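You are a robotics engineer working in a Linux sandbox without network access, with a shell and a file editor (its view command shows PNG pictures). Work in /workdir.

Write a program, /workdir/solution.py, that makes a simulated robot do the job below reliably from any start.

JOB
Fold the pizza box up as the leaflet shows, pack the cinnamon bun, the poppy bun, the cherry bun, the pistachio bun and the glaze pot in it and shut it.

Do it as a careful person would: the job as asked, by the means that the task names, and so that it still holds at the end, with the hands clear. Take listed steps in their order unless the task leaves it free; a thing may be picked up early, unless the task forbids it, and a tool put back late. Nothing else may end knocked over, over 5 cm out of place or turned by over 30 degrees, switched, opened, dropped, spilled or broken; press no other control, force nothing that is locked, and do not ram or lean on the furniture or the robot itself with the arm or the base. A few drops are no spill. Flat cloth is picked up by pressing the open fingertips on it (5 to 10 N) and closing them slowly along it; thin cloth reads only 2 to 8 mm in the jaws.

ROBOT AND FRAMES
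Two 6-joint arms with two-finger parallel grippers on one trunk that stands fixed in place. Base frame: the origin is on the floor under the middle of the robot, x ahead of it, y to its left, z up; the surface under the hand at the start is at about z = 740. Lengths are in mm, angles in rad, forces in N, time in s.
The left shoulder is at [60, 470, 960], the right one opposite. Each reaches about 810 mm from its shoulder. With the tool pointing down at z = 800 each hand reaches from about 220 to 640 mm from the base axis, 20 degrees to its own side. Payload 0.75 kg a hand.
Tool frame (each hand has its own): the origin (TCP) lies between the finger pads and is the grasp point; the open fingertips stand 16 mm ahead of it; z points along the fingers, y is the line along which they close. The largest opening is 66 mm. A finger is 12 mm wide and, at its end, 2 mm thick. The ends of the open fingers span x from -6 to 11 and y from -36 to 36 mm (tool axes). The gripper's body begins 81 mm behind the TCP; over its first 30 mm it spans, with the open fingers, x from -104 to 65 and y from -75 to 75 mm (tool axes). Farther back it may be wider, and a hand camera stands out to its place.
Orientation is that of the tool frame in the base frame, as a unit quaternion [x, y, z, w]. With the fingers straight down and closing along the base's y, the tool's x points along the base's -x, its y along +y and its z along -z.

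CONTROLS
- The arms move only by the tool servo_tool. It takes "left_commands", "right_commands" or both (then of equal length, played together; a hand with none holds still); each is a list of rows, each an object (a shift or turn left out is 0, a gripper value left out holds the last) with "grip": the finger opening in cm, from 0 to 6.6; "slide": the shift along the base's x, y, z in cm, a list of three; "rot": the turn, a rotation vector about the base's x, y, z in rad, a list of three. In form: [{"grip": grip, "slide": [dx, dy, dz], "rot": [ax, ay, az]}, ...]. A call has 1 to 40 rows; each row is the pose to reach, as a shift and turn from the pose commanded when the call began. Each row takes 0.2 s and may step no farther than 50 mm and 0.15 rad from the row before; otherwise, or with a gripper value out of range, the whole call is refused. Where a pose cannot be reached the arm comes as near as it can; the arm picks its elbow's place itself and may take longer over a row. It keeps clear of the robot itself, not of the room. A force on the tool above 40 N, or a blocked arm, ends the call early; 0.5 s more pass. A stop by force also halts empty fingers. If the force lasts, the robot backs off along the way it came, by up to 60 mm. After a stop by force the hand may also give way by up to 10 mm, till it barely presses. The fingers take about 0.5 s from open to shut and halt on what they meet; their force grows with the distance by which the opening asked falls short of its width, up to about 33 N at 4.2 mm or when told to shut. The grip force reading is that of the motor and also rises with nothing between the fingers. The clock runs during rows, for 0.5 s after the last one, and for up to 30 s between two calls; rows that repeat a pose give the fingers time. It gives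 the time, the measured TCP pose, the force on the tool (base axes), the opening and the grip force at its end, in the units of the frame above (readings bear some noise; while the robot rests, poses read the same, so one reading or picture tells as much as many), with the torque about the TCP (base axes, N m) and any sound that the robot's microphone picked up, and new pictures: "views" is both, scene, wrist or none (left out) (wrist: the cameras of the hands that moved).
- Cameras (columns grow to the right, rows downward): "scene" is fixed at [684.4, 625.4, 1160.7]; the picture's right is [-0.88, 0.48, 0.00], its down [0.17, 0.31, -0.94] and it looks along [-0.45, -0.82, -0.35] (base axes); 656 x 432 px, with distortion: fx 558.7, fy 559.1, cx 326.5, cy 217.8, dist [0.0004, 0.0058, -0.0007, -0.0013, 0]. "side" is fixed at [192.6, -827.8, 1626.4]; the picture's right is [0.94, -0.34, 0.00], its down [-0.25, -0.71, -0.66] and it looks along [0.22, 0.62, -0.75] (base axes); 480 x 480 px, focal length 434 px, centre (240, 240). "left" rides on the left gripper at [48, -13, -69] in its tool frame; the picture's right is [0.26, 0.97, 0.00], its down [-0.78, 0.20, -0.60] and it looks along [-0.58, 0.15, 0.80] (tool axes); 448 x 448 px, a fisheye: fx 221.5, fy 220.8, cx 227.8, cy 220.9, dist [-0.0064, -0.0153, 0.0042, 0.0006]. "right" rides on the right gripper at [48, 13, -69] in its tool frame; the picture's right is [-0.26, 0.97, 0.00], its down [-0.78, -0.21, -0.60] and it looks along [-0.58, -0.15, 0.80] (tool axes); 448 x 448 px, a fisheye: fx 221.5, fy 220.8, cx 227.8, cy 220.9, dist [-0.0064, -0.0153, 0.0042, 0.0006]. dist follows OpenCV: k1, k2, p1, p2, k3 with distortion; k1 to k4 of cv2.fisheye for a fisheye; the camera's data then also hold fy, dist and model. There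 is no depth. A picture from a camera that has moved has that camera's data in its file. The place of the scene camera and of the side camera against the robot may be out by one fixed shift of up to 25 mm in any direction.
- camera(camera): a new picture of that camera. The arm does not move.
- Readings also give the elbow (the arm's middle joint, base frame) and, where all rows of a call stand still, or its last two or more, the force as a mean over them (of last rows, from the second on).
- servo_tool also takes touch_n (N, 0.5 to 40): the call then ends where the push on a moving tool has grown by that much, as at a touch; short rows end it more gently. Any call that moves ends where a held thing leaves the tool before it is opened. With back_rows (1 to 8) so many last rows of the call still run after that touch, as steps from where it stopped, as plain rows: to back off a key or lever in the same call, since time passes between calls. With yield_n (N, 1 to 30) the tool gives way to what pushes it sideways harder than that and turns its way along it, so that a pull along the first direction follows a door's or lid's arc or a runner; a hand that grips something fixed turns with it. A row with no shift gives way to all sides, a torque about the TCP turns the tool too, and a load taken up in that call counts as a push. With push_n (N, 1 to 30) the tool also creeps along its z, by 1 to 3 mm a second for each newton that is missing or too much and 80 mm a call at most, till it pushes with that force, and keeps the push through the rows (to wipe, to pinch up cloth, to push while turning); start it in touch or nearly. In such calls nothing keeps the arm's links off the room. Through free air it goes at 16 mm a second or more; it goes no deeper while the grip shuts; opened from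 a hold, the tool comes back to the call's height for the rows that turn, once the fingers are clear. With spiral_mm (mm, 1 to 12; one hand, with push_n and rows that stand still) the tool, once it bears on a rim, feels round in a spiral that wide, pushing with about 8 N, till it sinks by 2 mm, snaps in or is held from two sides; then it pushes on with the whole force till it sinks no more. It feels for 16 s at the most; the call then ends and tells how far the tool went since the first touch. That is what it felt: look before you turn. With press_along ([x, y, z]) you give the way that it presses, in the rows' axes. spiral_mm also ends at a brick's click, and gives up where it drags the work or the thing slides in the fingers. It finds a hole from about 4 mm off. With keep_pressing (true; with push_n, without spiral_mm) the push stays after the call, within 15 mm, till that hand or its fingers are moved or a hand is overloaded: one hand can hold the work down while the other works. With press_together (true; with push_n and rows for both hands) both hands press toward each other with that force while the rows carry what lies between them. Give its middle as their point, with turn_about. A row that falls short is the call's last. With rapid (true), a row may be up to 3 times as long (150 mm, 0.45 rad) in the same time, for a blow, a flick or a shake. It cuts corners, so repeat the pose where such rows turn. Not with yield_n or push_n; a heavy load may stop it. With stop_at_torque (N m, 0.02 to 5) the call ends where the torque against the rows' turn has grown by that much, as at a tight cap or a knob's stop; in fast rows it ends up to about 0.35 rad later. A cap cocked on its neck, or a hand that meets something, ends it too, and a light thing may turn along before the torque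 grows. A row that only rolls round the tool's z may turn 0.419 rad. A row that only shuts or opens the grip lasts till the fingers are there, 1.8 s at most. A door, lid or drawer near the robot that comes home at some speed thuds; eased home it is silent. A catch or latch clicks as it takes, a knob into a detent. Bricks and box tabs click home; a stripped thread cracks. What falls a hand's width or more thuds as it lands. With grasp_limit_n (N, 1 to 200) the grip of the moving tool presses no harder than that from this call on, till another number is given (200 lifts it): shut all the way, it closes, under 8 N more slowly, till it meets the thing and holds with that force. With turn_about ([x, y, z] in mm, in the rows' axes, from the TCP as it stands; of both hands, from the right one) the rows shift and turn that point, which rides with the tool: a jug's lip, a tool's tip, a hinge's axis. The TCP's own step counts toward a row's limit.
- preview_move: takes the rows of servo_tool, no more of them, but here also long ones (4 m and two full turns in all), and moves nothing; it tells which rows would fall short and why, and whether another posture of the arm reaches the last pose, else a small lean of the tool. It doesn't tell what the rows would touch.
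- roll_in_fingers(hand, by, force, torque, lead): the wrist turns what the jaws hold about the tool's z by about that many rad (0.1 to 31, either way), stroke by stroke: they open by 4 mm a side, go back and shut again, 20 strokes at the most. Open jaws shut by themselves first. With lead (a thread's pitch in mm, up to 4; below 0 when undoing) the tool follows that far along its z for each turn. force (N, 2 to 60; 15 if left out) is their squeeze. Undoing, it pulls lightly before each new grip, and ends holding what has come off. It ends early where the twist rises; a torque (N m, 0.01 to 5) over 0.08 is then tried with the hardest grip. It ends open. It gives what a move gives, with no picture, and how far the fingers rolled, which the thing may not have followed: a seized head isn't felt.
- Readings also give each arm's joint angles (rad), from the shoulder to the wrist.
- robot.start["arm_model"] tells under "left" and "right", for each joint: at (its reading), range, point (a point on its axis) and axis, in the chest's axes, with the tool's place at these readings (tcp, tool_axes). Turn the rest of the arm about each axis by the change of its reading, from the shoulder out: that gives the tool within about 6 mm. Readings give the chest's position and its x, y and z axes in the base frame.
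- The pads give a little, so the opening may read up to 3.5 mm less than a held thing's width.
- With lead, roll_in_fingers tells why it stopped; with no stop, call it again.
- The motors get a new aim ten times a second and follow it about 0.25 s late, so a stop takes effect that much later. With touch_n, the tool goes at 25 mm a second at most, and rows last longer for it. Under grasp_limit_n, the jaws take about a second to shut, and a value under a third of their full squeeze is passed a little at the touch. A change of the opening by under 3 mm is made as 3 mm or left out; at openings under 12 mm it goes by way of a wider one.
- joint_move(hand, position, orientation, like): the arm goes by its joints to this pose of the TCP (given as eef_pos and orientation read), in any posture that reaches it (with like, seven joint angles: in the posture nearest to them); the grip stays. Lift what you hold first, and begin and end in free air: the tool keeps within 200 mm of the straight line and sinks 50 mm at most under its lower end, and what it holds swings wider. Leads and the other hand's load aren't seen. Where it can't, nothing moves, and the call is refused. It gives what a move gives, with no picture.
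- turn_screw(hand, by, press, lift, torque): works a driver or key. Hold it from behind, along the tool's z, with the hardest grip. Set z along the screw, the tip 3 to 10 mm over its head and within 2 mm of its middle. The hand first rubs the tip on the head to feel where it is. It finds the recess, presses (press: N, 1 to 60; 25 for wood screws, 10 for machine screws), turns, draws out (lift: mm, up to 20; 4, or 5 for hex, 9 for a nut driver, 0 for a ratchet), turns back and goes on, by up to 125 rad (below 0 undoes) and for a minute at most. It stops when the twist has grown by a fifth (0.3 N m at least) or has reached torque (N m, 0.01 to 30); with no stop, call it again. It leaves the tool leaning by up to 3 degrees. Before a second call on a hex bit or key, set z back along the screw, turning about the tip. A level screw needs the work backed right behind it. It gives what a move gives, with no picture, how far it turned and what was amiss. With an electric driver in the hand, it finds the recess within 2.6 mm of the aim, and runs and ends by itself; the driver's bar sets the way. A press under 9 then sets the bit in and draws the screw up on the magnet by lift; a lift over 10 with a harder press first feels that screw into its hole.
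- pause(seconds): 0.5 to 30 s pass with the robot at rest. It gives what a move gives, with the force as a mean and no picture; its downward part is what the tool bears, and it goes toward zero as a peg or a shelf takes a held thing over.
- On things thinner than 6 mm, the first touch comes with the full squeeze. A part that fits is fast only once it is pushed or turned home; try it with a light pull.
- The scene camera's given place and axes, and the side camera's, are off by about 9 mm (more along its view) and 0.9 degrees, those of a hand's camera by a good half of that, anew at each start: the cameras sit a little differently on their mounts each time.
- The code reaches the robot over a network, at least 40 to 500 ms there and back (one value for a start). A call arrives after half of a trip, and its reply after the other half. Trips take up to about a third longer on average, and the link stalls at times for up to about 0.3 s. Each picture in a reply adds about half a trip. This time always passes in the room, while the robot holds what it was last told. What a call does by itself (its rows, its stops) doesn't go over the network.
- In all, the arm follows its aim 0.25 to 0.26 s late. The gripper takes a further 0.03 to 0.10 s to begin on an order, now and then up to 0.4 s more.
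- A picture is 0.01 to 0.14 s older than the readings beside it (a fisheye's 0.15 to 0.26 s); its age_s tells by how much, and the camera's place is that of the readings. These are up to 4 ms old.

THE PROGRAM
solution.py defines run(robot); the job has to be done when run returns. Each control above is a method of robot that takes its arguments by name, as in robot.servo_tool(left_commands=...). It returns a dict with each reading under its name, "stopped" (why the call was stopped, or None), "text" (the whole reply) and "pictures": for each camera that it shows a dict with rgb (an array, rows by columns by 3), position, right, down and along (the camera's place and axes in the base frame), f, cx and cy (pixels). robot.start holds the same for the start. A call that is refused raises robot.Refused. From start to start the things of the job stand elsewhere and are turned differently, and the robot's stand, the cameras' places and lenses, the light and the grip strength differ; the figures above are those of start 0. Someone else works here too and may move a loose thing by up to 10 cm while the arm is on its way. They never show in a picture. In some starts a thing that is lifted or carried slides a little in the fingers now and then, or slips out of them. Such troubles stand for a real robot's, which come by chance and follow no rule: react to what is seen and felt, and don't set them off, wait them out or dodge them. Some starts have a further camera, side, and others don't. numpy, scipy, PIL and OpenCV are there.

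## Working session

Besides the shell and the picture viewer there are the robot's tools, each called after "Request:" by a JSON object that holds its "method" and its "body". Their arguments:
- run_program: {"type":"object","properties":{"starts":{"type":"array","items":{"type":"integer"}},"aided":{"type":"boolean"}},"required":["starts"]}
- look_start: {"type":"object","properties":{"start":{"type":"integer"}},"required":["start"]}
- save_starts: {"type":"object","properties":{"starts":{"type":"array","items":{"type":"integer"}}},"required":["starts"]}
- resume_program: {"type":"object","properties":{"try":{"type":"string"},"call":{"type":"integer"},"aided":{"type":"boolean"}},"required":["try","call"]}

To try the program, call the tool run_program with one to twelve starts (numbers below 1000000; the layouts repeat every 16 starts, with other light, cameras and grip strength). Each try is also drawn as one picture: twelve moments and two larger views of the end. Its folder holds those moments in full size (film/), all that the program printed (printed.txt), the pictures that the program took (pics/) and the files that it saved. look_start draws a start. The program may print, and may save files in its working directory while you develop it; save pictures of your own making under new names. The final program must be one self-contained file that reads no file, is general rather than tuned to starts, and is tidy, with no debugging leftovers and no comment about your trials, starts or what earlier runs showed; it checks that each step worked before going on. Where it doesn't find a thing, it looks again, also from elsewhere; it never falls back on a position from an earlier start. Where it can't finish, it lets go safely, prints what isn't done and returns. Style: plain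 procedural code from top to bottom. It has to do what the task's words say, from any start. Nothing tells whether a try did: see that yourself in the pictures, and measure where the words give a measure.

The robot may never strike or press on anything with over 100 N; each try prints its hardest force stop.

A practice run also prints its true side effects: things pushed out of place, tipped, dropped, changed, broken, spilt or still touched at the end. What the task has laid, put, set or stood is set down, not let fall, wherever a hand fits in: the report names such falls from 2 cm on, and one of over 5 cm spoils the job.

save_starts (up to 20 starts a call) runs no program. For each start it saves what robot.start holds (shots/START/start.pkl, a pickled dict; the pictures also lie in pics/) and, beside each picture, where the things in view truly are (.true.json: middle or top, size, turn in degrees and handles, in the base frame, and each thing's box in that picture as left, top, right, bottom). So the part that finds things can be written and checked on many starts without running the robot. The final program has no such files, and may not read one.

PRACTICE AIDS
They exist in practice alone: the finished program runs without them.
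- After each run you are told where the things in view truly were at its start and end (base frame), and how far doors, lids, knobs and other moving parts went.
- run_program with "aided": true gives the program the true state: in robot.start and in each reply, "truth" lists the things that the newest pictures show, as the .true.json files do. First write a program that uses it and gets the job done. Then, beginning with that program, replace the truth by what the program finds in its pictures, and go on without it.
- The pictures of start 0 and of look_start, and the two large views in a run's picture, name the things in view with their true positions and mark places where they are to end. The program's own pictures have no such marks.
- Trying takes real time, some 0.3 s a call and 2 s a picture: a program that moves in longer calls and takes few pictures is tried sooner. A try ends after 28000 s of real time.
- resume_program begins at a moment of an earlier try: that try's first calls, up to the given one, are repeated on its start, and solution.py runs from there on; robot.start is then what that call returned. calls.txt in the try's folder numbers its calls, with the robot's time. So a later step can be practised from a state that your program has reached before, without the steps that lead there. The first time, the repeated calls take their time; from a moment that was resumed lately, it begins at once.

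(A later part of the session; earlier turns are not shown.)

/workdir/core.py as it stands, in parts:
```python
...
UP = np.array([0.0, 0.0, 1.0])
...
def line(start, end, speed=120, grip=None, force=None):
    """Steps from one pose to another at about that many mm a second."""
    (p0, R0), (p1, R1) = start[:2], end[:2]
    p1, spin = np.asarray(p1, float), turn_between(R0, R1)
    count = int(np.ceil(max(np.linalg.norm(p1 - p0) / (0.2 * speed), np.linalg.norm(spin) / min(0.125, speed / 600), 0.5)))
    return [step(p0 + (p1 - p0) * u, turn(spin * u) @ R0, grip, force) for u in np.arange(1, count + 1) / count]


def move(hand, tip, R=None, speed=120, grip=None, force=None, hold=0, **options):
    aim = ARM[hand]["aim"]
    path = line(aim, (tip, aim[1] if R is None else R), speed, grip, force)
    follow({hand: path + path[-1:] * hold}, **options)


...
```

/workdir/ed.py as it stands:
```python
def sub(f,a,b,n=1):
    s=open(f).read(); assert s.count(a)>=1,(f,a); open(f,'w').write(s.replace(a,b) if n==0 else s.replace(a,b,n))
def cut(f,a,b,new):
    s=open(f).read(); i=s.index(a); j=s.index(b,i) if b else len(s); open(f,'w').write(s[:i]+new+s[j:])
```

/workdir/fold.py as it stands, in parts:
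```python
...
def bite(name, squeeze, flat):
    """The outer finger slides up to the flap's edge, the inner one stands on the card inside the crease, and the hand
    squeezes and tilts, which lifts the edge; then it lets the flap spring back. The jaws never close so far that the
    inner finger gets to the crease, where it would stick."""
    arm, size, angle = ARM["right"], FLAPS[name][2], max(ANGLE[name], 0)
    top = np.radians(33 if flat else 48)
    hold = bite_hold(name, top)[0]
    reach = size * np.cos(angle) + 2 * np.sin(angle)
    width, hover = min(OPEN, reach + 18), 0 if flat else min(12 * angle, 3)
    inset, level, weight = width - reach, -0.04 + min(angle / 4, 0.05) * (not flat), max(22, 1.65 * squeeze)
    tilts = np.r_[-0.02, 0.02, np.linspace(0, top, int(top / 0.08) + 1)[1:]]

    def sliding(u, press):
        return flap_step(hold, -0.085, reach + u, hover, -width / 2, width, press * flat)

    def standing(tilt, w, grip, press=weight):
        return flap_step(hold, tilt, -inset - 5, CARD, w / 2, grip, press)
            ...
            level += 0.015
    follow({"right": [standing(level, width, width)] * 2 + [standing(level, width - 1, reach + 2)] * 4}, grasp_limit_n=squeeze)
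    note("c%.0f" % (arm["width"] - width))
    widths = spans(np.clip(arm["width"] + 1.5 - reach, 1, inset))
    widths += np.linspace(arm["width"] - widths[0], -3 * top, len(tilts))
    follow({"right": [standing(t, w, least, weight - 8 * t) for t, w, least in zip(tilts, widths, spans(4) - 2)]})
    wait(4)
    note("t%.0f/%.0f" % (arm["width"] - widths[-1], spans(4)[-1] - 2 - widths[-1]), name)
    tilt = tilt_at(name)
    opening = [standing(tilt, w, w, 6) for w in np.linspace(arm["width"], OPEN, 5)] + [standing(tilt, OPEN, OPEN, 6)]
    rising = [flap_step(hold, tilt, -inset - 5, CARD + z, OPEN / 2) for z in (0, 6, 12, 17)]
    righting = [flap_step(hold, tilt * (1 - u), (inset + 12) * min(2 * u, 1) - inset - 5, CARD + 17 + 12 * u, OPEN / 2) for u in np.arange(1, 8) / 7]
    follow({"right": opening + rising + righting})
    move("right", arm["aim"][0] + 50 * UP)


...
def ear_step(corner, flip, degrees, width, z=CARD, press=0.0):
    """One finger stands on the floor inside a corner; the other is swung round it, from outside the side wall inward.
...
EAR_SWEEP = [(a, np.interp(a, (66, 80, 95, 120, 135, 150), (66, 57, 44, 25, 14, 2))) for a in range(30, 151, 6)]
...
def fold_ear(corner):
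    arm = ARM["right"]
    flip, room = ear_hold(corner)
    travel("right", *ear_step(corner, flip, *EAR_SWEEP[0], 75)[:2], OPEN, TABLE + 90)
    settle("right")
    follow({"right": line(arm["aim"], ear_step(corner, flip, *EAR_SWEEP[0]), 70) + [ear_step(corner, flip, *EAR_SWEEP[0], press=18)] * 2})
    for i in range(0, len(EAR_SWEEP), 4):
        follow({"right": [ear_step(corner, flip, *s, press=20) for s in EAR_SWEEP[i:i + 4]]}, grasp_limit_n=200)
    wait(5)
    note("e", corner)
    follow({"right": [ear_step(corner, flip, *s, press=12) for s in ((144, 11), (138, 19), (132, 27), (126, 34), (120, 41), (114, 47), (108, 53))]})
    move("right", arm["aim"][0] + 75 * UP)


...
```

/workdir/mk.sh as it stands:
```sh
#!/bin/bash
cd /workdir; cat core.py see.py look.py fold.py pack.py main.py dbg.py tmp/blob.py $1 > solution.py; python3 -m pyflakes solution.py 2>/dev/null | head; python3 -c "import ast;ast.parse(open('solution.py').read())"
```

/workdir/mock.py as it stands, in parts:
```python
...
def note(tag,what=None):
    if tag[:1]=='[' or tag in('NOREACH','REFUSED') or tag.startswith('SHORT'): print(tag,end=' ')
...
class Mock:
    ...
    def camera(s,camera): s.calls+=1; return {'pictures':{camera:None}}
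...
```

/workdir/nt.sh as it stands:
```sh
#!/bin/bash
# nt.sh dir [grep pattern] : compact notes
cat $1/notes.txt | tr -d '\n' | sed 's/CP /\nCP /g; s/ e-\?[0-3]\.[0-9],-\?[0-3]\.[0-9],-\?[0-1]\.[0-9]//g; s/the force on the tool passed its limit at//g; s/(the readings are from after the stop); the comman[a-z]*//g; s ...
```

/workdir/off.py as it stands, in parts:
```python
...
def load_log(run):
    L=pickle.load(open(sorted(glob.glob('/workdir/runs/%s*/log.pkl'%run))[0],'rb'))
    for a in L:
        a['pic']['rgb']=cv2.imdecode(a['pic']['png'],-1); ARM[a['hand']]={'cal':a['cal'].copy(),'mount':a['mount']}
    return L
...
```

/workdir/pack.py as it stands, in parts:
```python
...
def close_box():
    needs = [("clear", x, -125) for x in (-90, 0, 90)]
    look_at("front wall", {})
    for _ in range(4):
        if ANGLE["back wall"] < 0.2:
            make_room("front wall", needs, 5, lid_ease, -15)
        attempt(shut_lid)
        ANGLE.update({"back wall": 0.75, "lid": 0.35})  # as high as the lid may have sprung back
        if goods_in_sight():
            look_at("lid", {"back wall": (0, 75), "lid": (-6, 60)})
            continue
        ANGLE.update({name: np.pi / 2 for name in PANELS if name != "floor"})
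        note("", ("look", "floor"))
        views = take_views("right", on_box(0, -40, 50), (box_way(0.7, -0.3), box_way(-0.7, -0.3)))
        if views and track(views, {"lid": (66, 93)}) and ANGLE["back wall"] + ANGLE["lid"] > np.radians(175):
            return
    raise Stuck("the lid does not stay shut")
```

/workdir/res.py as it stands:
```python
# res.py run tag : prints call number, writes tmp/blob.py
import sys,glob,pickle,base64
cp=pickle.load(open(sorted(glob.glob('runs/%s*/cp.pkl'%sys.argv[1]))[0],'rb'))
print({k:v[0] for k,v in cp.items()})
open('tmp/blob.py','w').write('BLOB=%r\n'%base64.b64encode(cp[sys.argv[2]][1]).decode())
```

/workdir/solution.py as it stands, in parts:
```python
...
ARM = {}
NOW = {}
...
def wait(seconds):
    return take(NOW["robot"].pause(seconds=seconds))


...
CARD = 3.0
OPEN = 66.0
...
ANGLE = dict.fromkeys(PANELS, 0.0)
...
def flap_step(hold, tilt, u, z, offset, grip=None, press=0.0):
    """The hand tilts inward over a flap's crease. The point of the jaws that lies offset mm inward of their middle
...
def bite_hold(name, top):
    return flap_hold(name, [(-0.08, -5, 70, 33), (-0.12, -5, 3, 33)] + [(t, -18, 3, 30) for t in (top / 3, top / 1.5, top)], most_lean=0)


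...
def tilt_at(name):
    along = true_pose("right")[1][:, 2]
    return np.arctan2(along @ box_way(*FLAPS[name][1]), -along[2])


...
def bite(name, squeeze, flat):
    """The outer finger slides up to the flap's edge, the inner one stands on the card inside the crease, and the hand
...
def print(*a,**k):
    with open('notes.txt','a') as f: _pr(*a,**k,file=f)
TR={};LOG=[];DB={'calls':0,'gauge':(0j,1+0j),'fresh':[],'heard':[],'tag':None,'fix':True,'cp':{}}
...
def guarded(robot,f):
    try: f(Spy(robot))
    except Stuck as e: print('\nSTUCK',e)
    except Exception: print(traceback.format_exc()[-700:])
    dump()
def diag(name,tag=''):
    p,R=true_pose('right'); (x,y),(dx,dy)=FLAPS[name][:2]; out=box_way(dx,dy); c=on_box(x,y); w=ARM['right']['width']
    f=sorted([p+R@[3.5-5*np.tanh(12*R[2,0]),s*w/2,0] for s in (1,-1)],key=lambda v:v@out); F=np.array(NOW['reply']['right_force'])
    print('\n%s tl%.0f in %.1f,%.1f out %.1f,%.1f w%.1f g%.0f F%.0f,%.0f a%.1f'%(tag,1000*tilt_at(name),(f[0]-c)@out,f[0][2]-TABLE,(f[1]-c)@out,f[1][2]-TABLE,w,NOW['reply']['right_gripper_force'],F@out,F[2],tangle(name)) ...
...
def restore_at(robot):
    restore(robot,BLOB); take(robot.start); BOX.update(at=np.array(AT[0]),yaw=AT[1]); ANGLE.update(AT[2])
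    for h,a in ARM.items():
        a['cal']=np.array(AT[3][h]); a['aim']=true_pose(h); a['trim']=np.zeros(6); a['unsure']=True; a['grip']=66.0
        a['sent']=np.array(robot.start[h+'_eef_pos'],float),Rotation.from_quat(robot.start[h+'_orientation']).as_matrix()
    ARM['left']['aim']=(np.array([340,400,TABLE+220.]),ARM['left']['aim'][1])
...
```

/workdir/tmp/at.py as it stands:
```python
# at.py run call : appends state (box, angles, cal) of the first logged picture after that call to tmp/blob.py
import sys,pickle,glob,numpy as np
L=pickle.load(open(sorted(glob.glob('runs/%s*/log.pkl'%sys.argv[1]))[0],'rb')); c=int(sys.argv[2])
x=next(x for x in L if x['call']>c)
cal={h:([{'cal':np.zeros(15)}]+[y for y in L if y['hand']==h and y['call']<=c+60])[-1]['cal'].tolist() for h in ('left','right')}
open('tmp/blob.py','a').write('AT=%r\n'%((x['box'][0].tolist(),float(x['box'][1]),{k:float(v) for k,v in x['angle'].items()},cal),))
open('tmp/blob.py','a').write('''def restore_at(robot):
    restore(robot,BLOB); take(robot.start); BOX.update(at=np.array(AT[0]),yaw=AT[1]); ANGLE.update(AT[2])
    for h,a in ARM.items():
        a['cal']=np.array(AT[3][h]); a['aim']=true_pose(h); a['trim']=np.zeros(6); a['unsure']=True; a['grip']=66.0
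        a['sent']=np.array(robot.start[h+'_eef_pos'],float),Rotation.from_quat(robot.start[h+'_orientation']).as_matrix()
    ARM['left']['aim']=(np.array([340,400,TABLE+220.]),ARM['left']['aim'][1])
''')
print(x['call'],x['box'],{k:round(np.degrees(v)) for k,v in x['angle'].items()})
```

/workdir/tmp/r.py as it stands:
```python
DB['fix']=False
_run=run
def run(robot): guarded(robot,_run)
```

View /workdir/tmp/a.png

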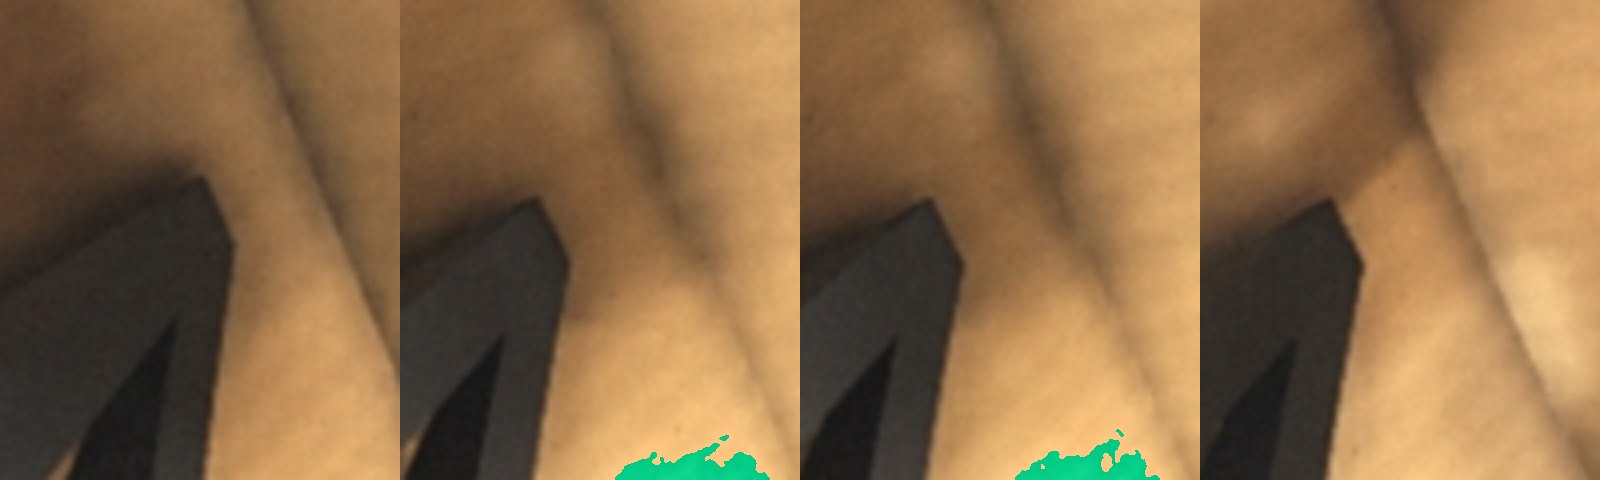

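Request:
{"method": "resume_program", "body": {"try": "088_start160", "call": 672, "aided": true}}

```text
start 160: the program ran to its end; ended at 1571 s after 8 calls; force stops 0; side effects: bun box lid is still touched; picture: runs/093_start160/film.png
truly, at the start (base frame, mm): pizza box middle [431.0, -176.0, 741.0], turned -175.0 degrees; cinnamon bun middle [328.0, 72.0, 762.0]; pizza box inside top [431.0, -178.0, 743.0], turned -175.0 degrees; poppy bun middle [294.0, 155.0, 762.0]; cherry bun middle [412.0, 106.0, 762.0]; pistachio bun middle [377.0, 189.0, 762.0]; glaze pot middle [495.0, 140.0, 764.0], turned -68.0 degrees; dark serving board middle [394.0, 148.0, 745.0], turned -68.0 degrees; pizza box right front ear middle [302.0, -65.0, 741.0], turned to -0.0 degrees (shut 90.0, open 0.0); pizza box right side middle [313.0, -187.0, 741.0], turned to 0.0 degrees (shut 90.0, open 0.0); pizza box front wall middle [419.0, -54.0, 741.0], turned to -0.0 degrees (shut 90.0, open 0.0); pizza box wall top middle [416.0, -24.0, 741.0], turned to -0.0 degrees (shut 90.0, open 0.0); pizza box inner wall middle [414.0, 5.0, 741.0], turned to 0.0 degrees (shut 90.0, open 0.0); pizza box right back ear middle [325.0, -309.0, 741.0], turned to 0.0 degrees (shut 90.0, open 0.0); pizza box back wall middle [442.0, -299.0, 741.0], turned to -0.0 degrees (shut 90.0, open 0.0); pizza box left front ear middle [537.0, -43.0, 741.0], turned to -0.0 degrees (shut 90.0, open 0.0)
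truly, at the end (base frame, mm): pizza box middle [368.0, -386.0, 814.0], turned -174.0 degrees; cinnamon bun middle [328.0, 72.0, 762.0]; pizza box inside top [367.0, -388.0, 815.0], turned -174.0 degrees; poppy bun middle [294.0, 155.0, 762.0]; cherry bun middle [412.0, 106.0, 762.0]; pistachio bun middle [377.0, 189.0, 762.0]; glaze pot middle [495.0, 140.0, 764.0], turned -68.0 degrees; pizza box right lid wing middle [316.0, -637.0, 745.0], turned to 46.2 degrees (shut 90.0, open 0.0); pizza box lid middle [389.0, -626.0, 817.0], turned to 1.0 degrees (shut 90.0, open 0.0); pizza box lid flap middle [378.0, -721.0, 832.0], turned to 84.3 degrees (shut 90.0, open 0.0); pizza box back wall middle [380.0, -509.0, 815.0], turned to 0.7 degrees (shut 90.0, open 0.0); pizza box right back ear middle [318.0, -487.0, 781.0], turned to 84.5 degrees (shut 90.0, open 0.0); pizza box left lid wing middle [453.0, -623.0, 903.0], turned to 0.6 degrees (shut 90.0, open 0.0); pizza box left back ear middle [394.0, -480.0, 881.0], turned to 83.8 degrees (shut 90.0, open 0.0); pizza box right side middle [292.0, -394.0, 757.0], turned to 88.7 degrees (shut 90.0, open 0.0); pizza box left side middle [402.0, -383.0, 904.0], turned to 88.7 degrees (shut 90.0, open 0.0)
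truly, parts that move: pizza box right front ear turns from 90 (shut) to 0 (open) degrees: -0 at the start, -0 to -0 on the way, -0 at the end; pizza box right side turns from 90 (shut) to 0 (open) degrees: 0 at the start, 0 to 88.7 on the way, 88.7 at the end; pizza box front wall turns from 90 (shut) to 0 (open) degrees: -0 at the start, -0 to -0 on the way, -0 at the end; pizza box wall top turns from 90 (shut) to 0 (open) degrees: -0 at the start, -0 to -0 on the way, -0 at the end; pizza box inner wall turns from 90 (shut) to 0 (open) degrees: 0 at the start, 0 to 0 on the way, 0 at the end; pizza box right back ear turns from 90 (shut) to 0 (open) degrees: 0 at the start, 0 to 84.5 on the way, 84.5 at the end; pizza box back wall turns from 90 (shut) to 0 (open) degrees: -0 at the start, -0.1 to 0.7 on the way, 0.7 at the end; pizza box left front ear turns from 90 (shut) to 0 (open) degrees: -0 at the start, -0 to -0 on the way, -0 at the end
```

```bash
cd /workdir && cat runs/093_start160/notes.txt
```

```text
('right wing', 1, 0, 0)

start tl844 in -22.2,4.0 out 8.6,38.5 w46.2 g6 F14,22 a81.7 
unload tl831 in -26.9,2.8 out 4.8,37.5 w47.0 g0 F14,19 a45.8 
open tl820 in -28.6,10.9 out 16.0,58.8 w65.5 g0 F-11,-9 a45.8 lid [ 438. -533.  752.] right lid wing [ 359. -632.  748.] 
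up tl-17 in 2.4,23.1 out 67.9,22.0 w65.5 g0 F-6,-5 a46.4 lid [ 382. -535.  815.] right lid wing [ 337. -632.  748.] 
```

```bash
cd /workdir && python3 - <<'EOF'
exec(open('/workdir/off.py').read())
L=load_log('088_start160'); P={x['call']:x['pic']['rgb'][:,:,::-1] for x in L}
ims=[P[677],P[680],P[666],cv2.imread('runs/092_start160/snap_up_right.png')]
out=[]
for i in ims:
    c=cv2.resize(np.clip(i[178:222,135:175].astype(float)*2,0,255).astype(np.uint8),None,fx=10,fy=10,interpolation=cv2.INTER_CUBIC)
    for k in range(0,440,50): cv2.line(c,(0,k),(400,k),(255,0,0),1); cv2.line(c,(k,0),(k,440),(255,0,0),1)
    out.append(c)
cv2.imwrite('tmp/a.png',np.hstack(out))
EOF
```

```text
(no output)
```

View /workdir/tmp/a.png

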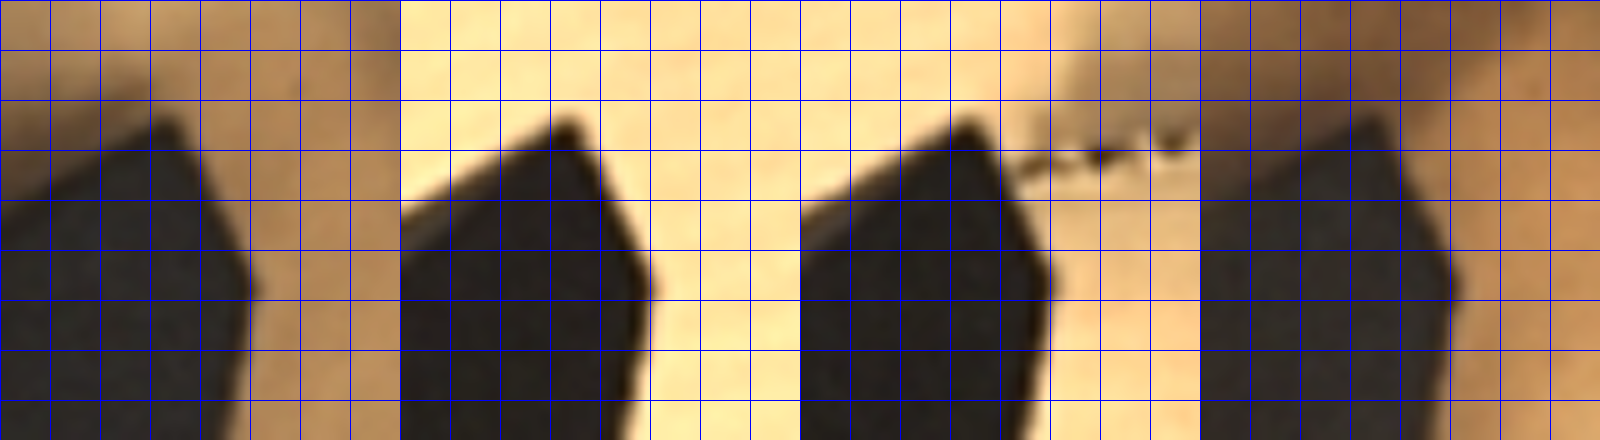

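```bash
cd /workdir && cat > tmp/e0.py <<'EOF'
DB['fix']=False
def snap(tag,cams=('right',)):
    for cam in cams:
        p=NOW['robot'].camera(camera=cam)['pictures'][cam]
        cv2.imwrite('snap_%s_%s.png'%(tag,cam),p['rgb'][:,:,::-1])
    for k in ('pizza box lid',):
        if k in DB['fresh']: print(k[10:],np.round(TR[k].get('pivot',TR[k]['centre']),1),end=' ')
_follow=follow
def slow(paths,**o):
    p=paths.get('right'); n=DB.get('slow')
    if n and p and len(p) in DB['lens']:
        for i in range(0,len(p),n):
            _follow({'right':p[i:i+n]},**o); diag(DB['name'],'%d/%d'%(i,len(p)))
    else:
        _follow(paths,**o)
        if DB.get('on'): diag(DB['name'],'all%d'%len(p))
follow=slow
_come=come_down
def come_down(*a):
    _come(*a); DB['on']=True
EOF
cat tmp/e0.py > tmp/e.py; cat >> tmp/e.py <<'EOF'
def go(robot):
    restore_at(robot); DB.update(name='right wing',slow=0,lens=(13,))
    ARM['right']['unsure']=False
    bite('right wing',6,False); wait(.5); snap('end')
def run(robot): guarded(robot,go)
EOF
./mk.sh tmp/e.py; tail -1 solution.py
```

```text
def run(robot): guarded(robot,go)
```

Request:
{"method": "resume_program", "body": {"try": "088_start160", "call": 666, "aided": true}}

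```text
start 160: the program ran to its end; ended at 1570 s after 12 calls; force stops 0; side effects: none; picture: runs/094_start160/film.png
truly, at the start (base frame, mm): pizza box middle [431.0, -176.0, 741.0], turned -175.0 degrees; cinnamon bun middle [328.0, 72.0, 762.0]; pizza box inside top [431.0, -178.0, 743.0], turned -175.0 degrees; poppy bun middle [294.0, 155.0, 762.0]; cherry bun middle [412.0, 106.0, 762.0]; pistachio bun middle [377.0, 189.0, 762.0]; glaze pot middle [495.0, 140.0, 764.0], turned -68.0 degrees; dark serving board middle [394.0, 148.0, 745.0], turned -68.0 degrees; pizza box right front ear middle [302.0, -65.0, 741.0], turned to -0.0 degrees (shut 90.0, open 0.0); pizza box right side middle [313.0, -187.0, 741.0], turned to 0.0 degrees (shut 90.0, open 0.0); pizza box front wall middle [419.0, -54.0, 741.0], turned to -0.0 degrees (shut 90.0, open 0.0); pizza box wall top middle [416.0, -24.0, 741.0], turned to -0.0 degrees (shut 90.0, open 0.0); pizza box inner wall middle [414.0, 5.0, 741.0], turned to 0.0 degrees (shut 90.0, open 0.0); pizza box right back ear middle [325.0, -309.0, 741.0], turned to 0.0 degrees (shut 90.0, open 0.0); pizza box back wall middle [442.0, -299.0, 741.0], turned to -0.0 degrees (shut 90.0, open 0.0); pizza box left front ear middle [537.0, -43.0, 741.0], turned to -0.0 degrees (shut 90.0, open 0.0)
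truly, at the end (base frame, mm): pizza box middle [424.0, -385.0, 742.0], turned -176.0 degrees; cinnamon bun middle [328.0, 72.0, 762.0]; pizza box inside top [425.0, -387.0, 743.0], turned -176.0 degrees; poppy bun middle [294.0, 155.0, 762.0]; cherry bun middle [412.0, 106.0, 762.0]; pistachio bun middle [377.0, 189.0, 762.0]; glaze pot middle [495.0, 140.0, 764.0], turned -68.0 degrees; pizza box right lid wing middle [340.0, -637.0, 756.0], turned to 44.5 degrees (shut 90.0, open 0.0); pizza box lid middle [442.0, -626.0, 741.0], turned to 0.0 degrees (shut 90.0, open 0.0); pizza box lid flap middle [449.0, -719.0, 763.0], turned to 84.4 degrees (shut 90.0, open 0.0); pizza box right back ear middle [369.0, -485.0, 769.0], turned to 84.5 degrees (shut 90.0, open 0.0); pizza box back wall middle [433.0, -508.0, 742.0], turned to -0.0 degrees (shut 90.0, open 0.0); pizza box left back ear middle [494.0, -477.0, 769.0], turned to 83.8 degrees (shut 90.0, open 0.0); pizza box left lid wing middle [550.0, -622.0, 742.0], turned to 0.5 degrees (shut 90.0, open 0.0); pizza box right side middle [333.0, -392.0, 768.0], turned to 88.7 degrees (shut 90.0, open 0.0); pizza box left side middle [516.0, -379.0, 768.0], turned to 88.7 degrees (shut 90.0, open 0.0)
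truly, parts that move: pizza box right front ear turns from 90 (shut) to 0 (open) degrees: -0 at the start, -7.9 to 145.8 on the way, 89.6 at the end; pizza box right side turns from 90 (shut) to 0 (open) degrees: 0 at the start, 0 to 139.9 on the way, 88.7 at the end; pizza box front wall turns from 90 (shut) to 0 (open) degrees: -0 at the start, -0.1 to 91.3 on the way, 89.5 at the end; pizza box wall top turns from 90 (shut) to 0 (open) degrees: -0 at the start, -0.1 to 97.1 on the way, 80.5 at the end; pizza box inner wall turns from 90 (shut) to 0 (open) degrees: 0 at the start, -1.5 to 109.6 on the way, 98.6 at the end; pizza box right back ear turns from 90 (shut) to 0 (open) degrees: 0 at the start, -8.2 to 145.7 on the way, 84.5 at the end; pizza box back wall turns from 90 (shut) to 0 (open) degrees: -0 at the start, -0.1 to 0.2 on the way, -0 at the end; pizza box left front ear turns from 90 (shut) to 0 (open) degrees: -0 at the start, -11.1 to 142.7 on the way, 89.6 at the end
```

```bash
cd /workdir && cat runs/094_start160/notes.txt
```

```text
all7 tl-89 in -23.8,10.1 out 36.8,4.6 w60.8 g0 F6,3 a16.3 
all6 tl17 in -20.9,2.6 out 37.6,3.6 w58.5 g7 F5,17 a16.5 c-3 
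all12 tl835 in -23.5,3.9 out 7.9,38.6 w46.8 g3 F14,19 a79.6 t3/-2=80 
all17 tl1 in 6.5,33.1 out 72.0,33.2 w65.5 g0 F-7,-5 a44.5 
all3 tl-5 in 6.4,83.6 out 71.9,83.3 w65.5 g0 F-1,-7 a44.5 lid [ 435. -534.  741.] 
```

```bash
cd /workdir && cat tmp/e0.py > tmp/e.py; cat >> tmp/e.py <<'EOF'
def go(robot):
    restore_at(robot); name='right wing'; arm=ARM['right']
    ANGLE[name]=np.radians(16); hold=bite_hold(name,np.radians(48))[0]; inset=18
    def standing(tilt, w, grip, press): return flap_step(hold, tilt, -inset - 5, CARD, w / 2, grip, press)
    tilt=tilt_at(name); arm['grip']=arm['width']
    opening = [standing(tilt, w, w, 6) for w in np.linspace(arm["width"], OPEN, 5)] + [standing(tilt, OPEN, OPEN, 6)]
    follow({'right':opening},grasp_limit_n=6); diag(name,'open')
    for t in (0.65,0.5,0.35,0.2,0.0,-0.15):
        follow({'right':[standing(a,OPEN,OPEN,8) for a in np.linspace(tilt,t,4)]+[standing(t,OPEN,OPEN,8)]}); diag(name,'t%.2f'%t); tilt=t
        follow({'right':[flap_step(hold,t,-inset-5,CARD+z,OPEN/2) for z in (0,6,12,17,17)]}); wait(.5); snap('t')
        if TR['pizza box lid']['centre'][2]<743.5: print('FREE'); break
        follow({'right':[flap_step(hold,t,-inset-5,CARD+z,OPEN/2) for z in (12,6,0)]})
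def run(robot): guarded(robot,go)
EOF
./mk.sh tmp/e.py; tail -1 solution.py
```

```text
def run(robot): guarded(robot,go)
```

Request:
{"method": "resume_program", "body": {"try": "088_start160", "call": 672, "aided": true}}

```text
start 160: the program ran to its end; ended at 1569 s after 5 calls; force stops 0; side effects: none; picture: runs/095_start160/film.png
truly, at the start (base frame, mm): pizza box middle [431.0, -176.0, 741.0], turned -175.0 degrees; cinnamon bun middle [328.0, 72.0, 762.0]; pizza box inside top [431.0, -178.0, 743.0], turned -175.0 degrees; poppy bun middle [294.0, 155.0, 762.0]; cherry bun middle [412.0, 106.0, 762.0]; pistachio bun middle [377.0, 189.0, 762.0]; glaze pot middle [495.0, 140.0, 764.0], turned -68.0 degrees; dark serving board middle [394.0, 148.0, 745.0], turned -68.0 degrees; pizza box right front ear middle [302.0, -65.0, 741.0], turned to -0.0 degrees (shut 90.0, open 0.0); pizza box right side middle [313.0, -187.0, 741.0], turned to 0.0 degrees (shut 90.0, open 0.0); pizza box front wall middle [419.0, -54.0, 741.0], turned to -0.0 degrees (shut 90.0, open 0.0); pizza box wall top middle [416.0, -24.0, 741.0], turned to -0.0 degrees (shut 90.0, open 0.0); pizza box inner wall middle [414.0, 5.0, 741.0], turned to 0.0 degrees (shut 90.0, open 0.0); pizza box right back ear middle [325.0, -309.0, 741.0], turned to 0.0 degrees (shut 90.0, open 0.0); pizza box back wall middle [442.0, -299.0, 741.0], turned to -0.0 degrees (shut 90.0, open 0.0); pizza box left front ear middle [537.0, -43.0, 741.0], turned to -0.0 degrees (shut 90.0, open 0.0)
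truly, at the end (base frame, mm): pizza box middle [426.0, -385.0, 742.0], turned -175.0 degrees; cinnamon bun middle [328.0, 72.0, 762.0]; pizza box inside top [427.0, -387.0, 743.0], turned -175.0 degrees; poppy bun middle [294.0, 155.0, 762.0]; cherry bun middle [412.0, 106.0, 762.0]; pistachio bun middle [377.0, 189.0, 762.0]; glaze pot middle [495.0, 140.0, 764.0], turned -68.0 degrees; pizza box right lid wing middle [346.0, -638.0, 756.0], turned to 45.8 degrees (shut 90.0, open 0.0); pizza box lid middle [447.0, -626.0, 741.0], turned to 0.0 degrees (shut 90.0, open 0.0); pizza box lid flap middle [455.0, -719.0, 763.0], turned to 84.4 degrees (shut 90.0, open 0.0); pizza box right back ear middle [372.0, -486.0, 769.0], turned to 84.5 degrees (shut 90.0, open 0.0); pizza box back wall middle [437.0, -508.0, 742.0], turned to -0.0 degrees (shut 90.0, open 0.0); pizza box left lid wing middle [555.0, -620.0, 742.0], turned to 0.6 degrees (shut 90.0, open 0.0); pizza box left back ear middle [497.0, -476.0, 769.0], turned to 83.8 degrees (shut 90.0, open 0.0); pizza box right side middle [335.0, -393.0, 768.0], turned to 88.7 degrees (shut 90.0, open 0.0); pizza box left side middle [518.0, -377.0, 768.0], turned to 88.7 degrees (shut 90.0, open 0.0)
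truly, parts that move: pizza box right front ear turns from 90 (shut) to 0 (open) degrees: -0 at the start, -0 to -0 on the way, -0 at the end; pizza box right side turns from 90 (shut) to 0 (open) degrees: 0 at the start, 0 to 88.7 on the way, 88.7 at the end; pizza box front wall turns from 90 (shut) to 0 (open) degrees: -0 at the start, -0 to -0 on the way, -0 at the end; pizza box wall top turns from 90 (shut) to 0 (open) degrees: -0 at the start, -0 to -0 on the way, -0 at the end; pizza box inner wall turns from 90 (shut) to 0 (open) degrees: 0 at the start, 0 to 0 on the way, 0 at the end; pizza box right back ear turns from 90 (shut) to 0 (open) degrees: 0 at the start, 0 to 84.5 on the way, 84.5 at the end; pizza box back wall turns from 90 (shut) to 0 (open) degrees: -0 at the start, -0.1 to -0 on the way, -0 at the end; pizza box left front ear turns from 90 (shut) to 0 (open) degrees: -0 at the start, -0 to -0 on the way, -0 at the end
```

```bash
cd /workdir && cat runs/095_start160/notes.txt
```

```text
open tl808 in -30.8,2.9 out 13.3,49.0 w63.8 g0 F-7,9 a45.8 
t0.65 tl617 in -30.1,3.5 out 21.8,40.3 w63.6 g0 F-5,12 a45.8 lid [ 439. -534.  741.] FREE
```

```bash
cd /workdir && python3 - <<'EOF'
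from ed import *
sub('fold.py','''    squeezes and tilts, which lifts the edge; then it lets the flap spring back. The jaws never close so far that the
    inner finger gets to the crease, where it would stick."""''','''    squeezes and tilts, which lifts the edge. A steep flap is taken with a short span, or it would clamp itself in the
    open jaws as it springs back. Before the hand rises it rolls back on the standing fingertip, which frees that."""''')
sub('fold.py','width, hover = min(OPEN, reach + 18), 0 if flat else min(12 * angle, 3)','width, hover = min(OPEN, reach + (18 if angle < 0.4 else 63 - size)), 0 if flat else min(12 * angle, 3)')
cut('fold.py','    tilt = tilt_at(name)\n    opening','    move("right", arm["aim"][0] + 50 * UP)','''    tilt = tilt_at(name)
    path = [standing(tilt, w, w, 6) for w in np.linspace(arm["width"], OPEN, 5)] + [standing(tilt * u, OPEN, OPEN, 8) for u in (1, 0.9, 0.8, 0.7, 0.65, 0.65)]
    path += [flap_step(hold, 0.65 * tilt, -inset - 5, CARD + z, OPEN / 2) for z in (0, 6, 12, 20)]
    path += [flap_step(hold, 0.65 * tilt * (1 - u), (inset + 12) * min(2 * u, 1) - inset - 5, CARD + 20 + 12 * u, OPEN / 2) for u in np.arange(1, 6) / 5]
    follow({"right": path})
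''')
EOF
sed -n '/^def bite(/,/^def pinch_over/p' fold.py | tail -18
sed -n 668,680p runs/080_start116/calls.txt; ./nt.sh runs/085_start148 | head -3 | cut -c1-900; grep -n "pause" runs/085_start148/calls.txt | tail -14; tail -2 runs/085_start148/calls.txt
```

```text
                break
            level += 0.015
    follow({"right": [standing(level, width, width)] * 2 + [standing(level, width - 1, reach + 2)] * 4}, grasp_limit_n=squeeze)
    note("c%.0f" % (arm["width"] - width))
    widths = spans(np.clip(arm["width"] + 1.5 - reach, 1, inset))
    widths += np.linspace(arm["width"] - widths[0], -3 * top, len(tilts))
    follow({"right": [standing(t, w, least, weight - 8 * t) for t, w, least in zip(tilts, widths, spans(4) - 2)]})
    wait(4)
    note("t%.0f/%.0f" % (arm["width"] - widths[-1], spans(4)[-1] - 2 - widths[-1]), name)
    tilt = tilt_at(name)
    path = [standing(tilt, w, w, 6) for w in np.linspace(arm["width"], OPEN, 5)] + [standing(tilt * u, OPEN, OPEN, 8) for u in (1, 0.9, 0.8, 0.7, 0.65, 0.65)]
    path += [flap_step(hold, 0.65 * tilt, -inset - 5, CARD + z, OPEN / 2) for z in (0, 6, 12, 20)]
    path += [flap_step(hold, 0.65 * tilt * (1 - u), (inset + 12) * min(2 * u, 1) - inset - 5, CARD + 20 + 12 * u, OPEN / 2) for u in np.arange(1, 6) / 5]
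    follow({"right": path})
    move("right", arm["aim"][0] + 50 * UP)


def pinch_over(name, top):
668 1477.4 s camera
669 1485.0 s servo_tool
670 1486.0 s servo_tool
671 1487.2 s servo_tool
672 1489.6 s servo_tool
673 1496.2 s servo_tool
674 1499.8 s servo_tool
675 1504.3 s pause
676 1508.4 s servo_tool
677 1509.6 s servo_tool
678 1514.8 s servo_tool
679 1515.9 s pause
680 1516.0 s camera
CAL gauge [-7.1  6.1] 0.6 
CP raise_sides call 56 t=132 box 482,-111 y185 |rs 0(0) [room -7,-0.10>40 to 438,-210 y185] | g0.8 c-8 t-6=35 |rs 17(15) c-9 t-2=63 |rs 17(33) f6/7 e2.1,61.2,70.1 |rs 17(33) f22/7 e124.2,-102.7,37.1 SHORT ['stopped in row 16 (right hand): the arm was blocked (upper arm on something outside); the commanded pose is now the measured one'] |rs 17(15) f19/7 e21.5,-149.7,-93.6 Stopped, as the box is not to be seen. Not done: raising the sides, turning the ears in, rolling the front wall over, folding the lid's wings and flap, packing the buns and the pot, shutting the box.
58:58 135.7 s pause
61:61 140.5 s pause
71:71 158.4 s pause
74:74 163.2 s pause
85:85 191.6 s pause
89:89 203.7 s pause
92:92 208.9 s pause
101:101 232.3 s pause
105:105 241.5 s pause
108:108 247.5 s pause
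111:111 259.3 s pause
114:114 265.7 s pause
117:117 274.9 s pause
122:122 284.0 s pause
126 290.6 s servo_tool
127 296.1 s servo_tool
```

```bash
cd /workdir && python3 res.py 085_start148 raise_sides && python3 tmp/at.py 085_start148 95 && cat tmp/e0.py > tmp/e.py; cat >> tmp/e.py <<'EOF'
def go(robot):
    restore_at(robot); name=NAME; arm=ARM['right']
    hold=bite_hold(name,np.radians(48))[0]; inset=13; print(hold); diag(name,'start')
    def standing(tilt, w, grip, press): return flap_step(hold, tilt, -inset - 5, CARD, w / 2, grip, press)
    tilt=tilt_at(name); arm['grip']=arm['width']
    path = [standing(tilt, w, w, 6) for w in np.linspace(arm["width"], OPEN, 5)] + [standing(tilt * u, OPEN, OPEN, 8) for u in (1, 0.9, 0.8, 0.7, 0.65, 0.65)]
    path += [flap_step(hold, 0.65 * tilt, -inset - 5, CARD + z, OPEN / 2) for z in (0, 6, 12, 20)]
    path += [flap_step(hold, 0.65 * tilt * (1 - u), (inset + 12) * min(2 * u, 1) - inset - 5, CARD + 20 + 12 * u, OPEN / 2) for u in np.arange(1, 6) / 5]
    follow({"right": path},grasp_limit_n=6); wait(.5); snap('end')
def run(robot): guarded(robot,go)
EOF
echo "NAME='right side'" >> tmp/blob.py; ./mk.sh tmp/e.py; tail -1 solution.py
```

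```text
{'raise_sides': 56}
106 (array([ 456.26039015, -200.83147625,  740.        ]), np.float64(3.2530691831668523)) {'floor': 0, 'front wall': 0, 'wall top': 0, 'inner wall': 0, 'back wall': 0, 'lid': 0, 'flap': 0, 'right side': 17, 'right front ear': 0, 'right back ear': 0, 'right wing': 0, 'left side': 0, 'left front ear': 0, 'left back ear': 0, 'left wing': 0}
def run(robot): guarded(robot,go)
```

Request:
{"method": "resume_program", "body": {"try": "085_start148", "call": 101, "aided": true}}

```text
start 148: the program ran to its end; ended at 238 s after 3 calls; force stops 0; side effects: none; picture: runs/096_start148/film.png
truly, at the start (base frame, mm): pizza box middle [489.0, -118.0, 741.0], turned -175.0 degrees; cinnamon bun middle [387.0, 153.0, 762.0]; pizza box inside top [489.0, -120.0, 743.0], turned -175.0 degrees; poppy bun middle [383.0, 243.0, 762.0]; cherry bun middle [477.0, 157.0, 762.0]; pistachio bun middle [472.0, 246.0, 762.0]; glaze pot middle [567.0, 161.0, 764.0], turned -87.0 degrees; dark serving board middle [475.0, 202.0, 745.0], turned -87.0 degrees; pizza box right side middle [371.0, -127.0, 741.0], turned to 0.0 degrees (shut 90.0, open 0.0); pizza box right front ear middle [362.0, -5.0, 741.0], turned to -0.0 degrees (shut 90.0, open 0.0); pizza box inner wall middle [475.0, 64.0, 741.0], turned to 0.0 degrees (shut 90.0, open 0.0); pizza box wall top middle [477.0, 35.0, 741.0], turned to -0.0 degrees (shut 90.0, open 0.0); pizza box right back ear middle [381.0, -250.0, 741.0], turned to 0.0 degrees (shut 90.0, open 0.0); pizza box front wall middle [479.0, 5.0, 741.0], turned to -0.0 degrees (shut 90.0, open 0.0); pizza box back wall middle [499.0, -241.0, 741.0], turned to -0.0 degrees (shut 90.0, open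 0.0); pizza box left front ear middle [597.0, 13.0, 741.0], turned to -0.0 degrees (shut 90.0, open 0.0)
truly, at the end (base frame, mm): pizza box middle [486.0, -205.0, 741.0], turned -176.0 degrees; cinnamon bun middle [387.0, 153.0, 762.0]; pizza box inside top [486.0, -207.0, 743.0], turned -176.0 degrees; poppy bun middle [383.0, 243.0, 762.0]; cherry bun middle [477.0, 157.0, 762.0]; pistachio bun middle [472.0, 246.0, 762.0]; glaze pot middle [567.0, 161.0, 764.0], turned -87.0 degrees; pizza box right side middle [372.0, -213.0, 756.0], turned to 33.0 degrees (shut 90.0, open 0.0); pizza box right back ear middle [381.0, -335.0, 756.0], turned to 0.2 degrees (shut 90.0, open 0.0); pizza box right front ear middle [364.0, -91.0, 756.0], turned to -0.0 degrees (shut 90.0, open 0.0); pizza box back wall middle [494.0, -328.0, 742.0], turned to 0.0 degrees (shut 90.0, open 0.0); pizza box front wall middle [477.0, -82.0, 742.0], turned to 0.3 degrees (shut 90.0, open 0.0); pizza box wall top middle [475.0, -52.0, 742.0], turned to -0.0 degrees (shut 90.0, open 0.0); pizza box inner wall middle [473.0, -23.0, 742.0], turned to 0.0 degrees (shut 90.0, open 0.0); pizza box right lid wing middle [395.0, -457.0, 742.0], turned to 0.1 degrees (shut 90.0, open 0.0); pizza box left side middle [603.0, -197.0, 742.0], turned to 0.4 degrees (shut 90.0, open 0.0)
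truly, parts that move: pizza box right side turns from 90 (shut) to 0 (open) degrees: 0 at the start, 0 to 62.8 on the way, 33 at the end; pizza box right front ear turns from 90 (shut) to 0 (open) degrees: -0 at the start, -0 to -0 on the way, -0 at the end; pizza box inner wall turns from 90 (shut) to 0 (open) degrees: 0 at the start, 0 to 0 on the way, 0 at the end; pizza box wall top turns from 90 (shut) to 0 (open) degrees: -0 at the start, -0 to -0 on the way, -0 at the end; pizza box right back ear turns from 90 (shut) to 0 (open) degrees: 0 at the start, 0 to 0.2 on the way, 0.2 at the end; pizza box front wall turns from 90 (shut) to 0 (open) degrees: -0 at the start, -0 to 0.3 on the way, 0.3 at the end; pizza box back wall turns from 90 (shut) to 0 (open) degrees: -0 at the start, -0 to 0.1 on the way, 0 at the end; pizza box left front ear turns from 90 (shut) to 0 (open) degrees: -0 at the start, -0 to 0.2 on the way, 0.2 at the end
```

```bash
cd /workdir && cat runs/096_start148/notes.txt
```

```text
('right side', 1, 0, 0)

start tl837 in -17.5,4.6 out 14.5,40.2 w47.8 g6 F7,20 a62.8 
```

```bash
cd /workdir && python3 - <<'EOF'
from ed import *
sub('fold.py','''        follow({"right": [ear_step(corner, flip, *s, press=20) for s in EAR_SWEEP[i:i + 4]]}, grasp_limit_n=200)
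''','''        follow({"right": [ear_step(corner, flip, *s, press=20) for s in EAR_SWEEP[i:i + 4]]}, grasp_limit_n=200)
        note("%.0f" % np.linalg.norm(NOW["reply"]["right_force"]))
''')
sub('pack.py','ANGLE["back wall"] + ANGLE["lid"] > np.radians(175)','ANGLE["back wall"] + ANGLE["lid"] > np.radians(172)')
EOF
./nt.sh runs/085_start123 "CP close_box" | cut -c1-900; : > tmp/blob.py; ./mk.sh tmp/r.py && python3 mock.py 078_start103 2>&1 | tail -1
```

```text
CP close_box call 853 t=1799 box 305,-43 y179 | f91/2 lift:0/10/84/86/84 |bw 20(0) l 1(-2) 118:0/28/84/86/85 L3 L2 L2:0/44/84/86/85 L2 L2 L2:0/61/84/87/87 L2 L2 L2:0/81/103/88/88 out:0/85/94/88/88 press:0/92/89/88/88 off:0/92/89/88/88 sight [  7.   6.   8.   9. -16.] |l 83(92) e0.3,-6.2,-0.0 
END layout 7 calls 709 t 1358 cpu 22 box [330. -78. 740.] 180
```

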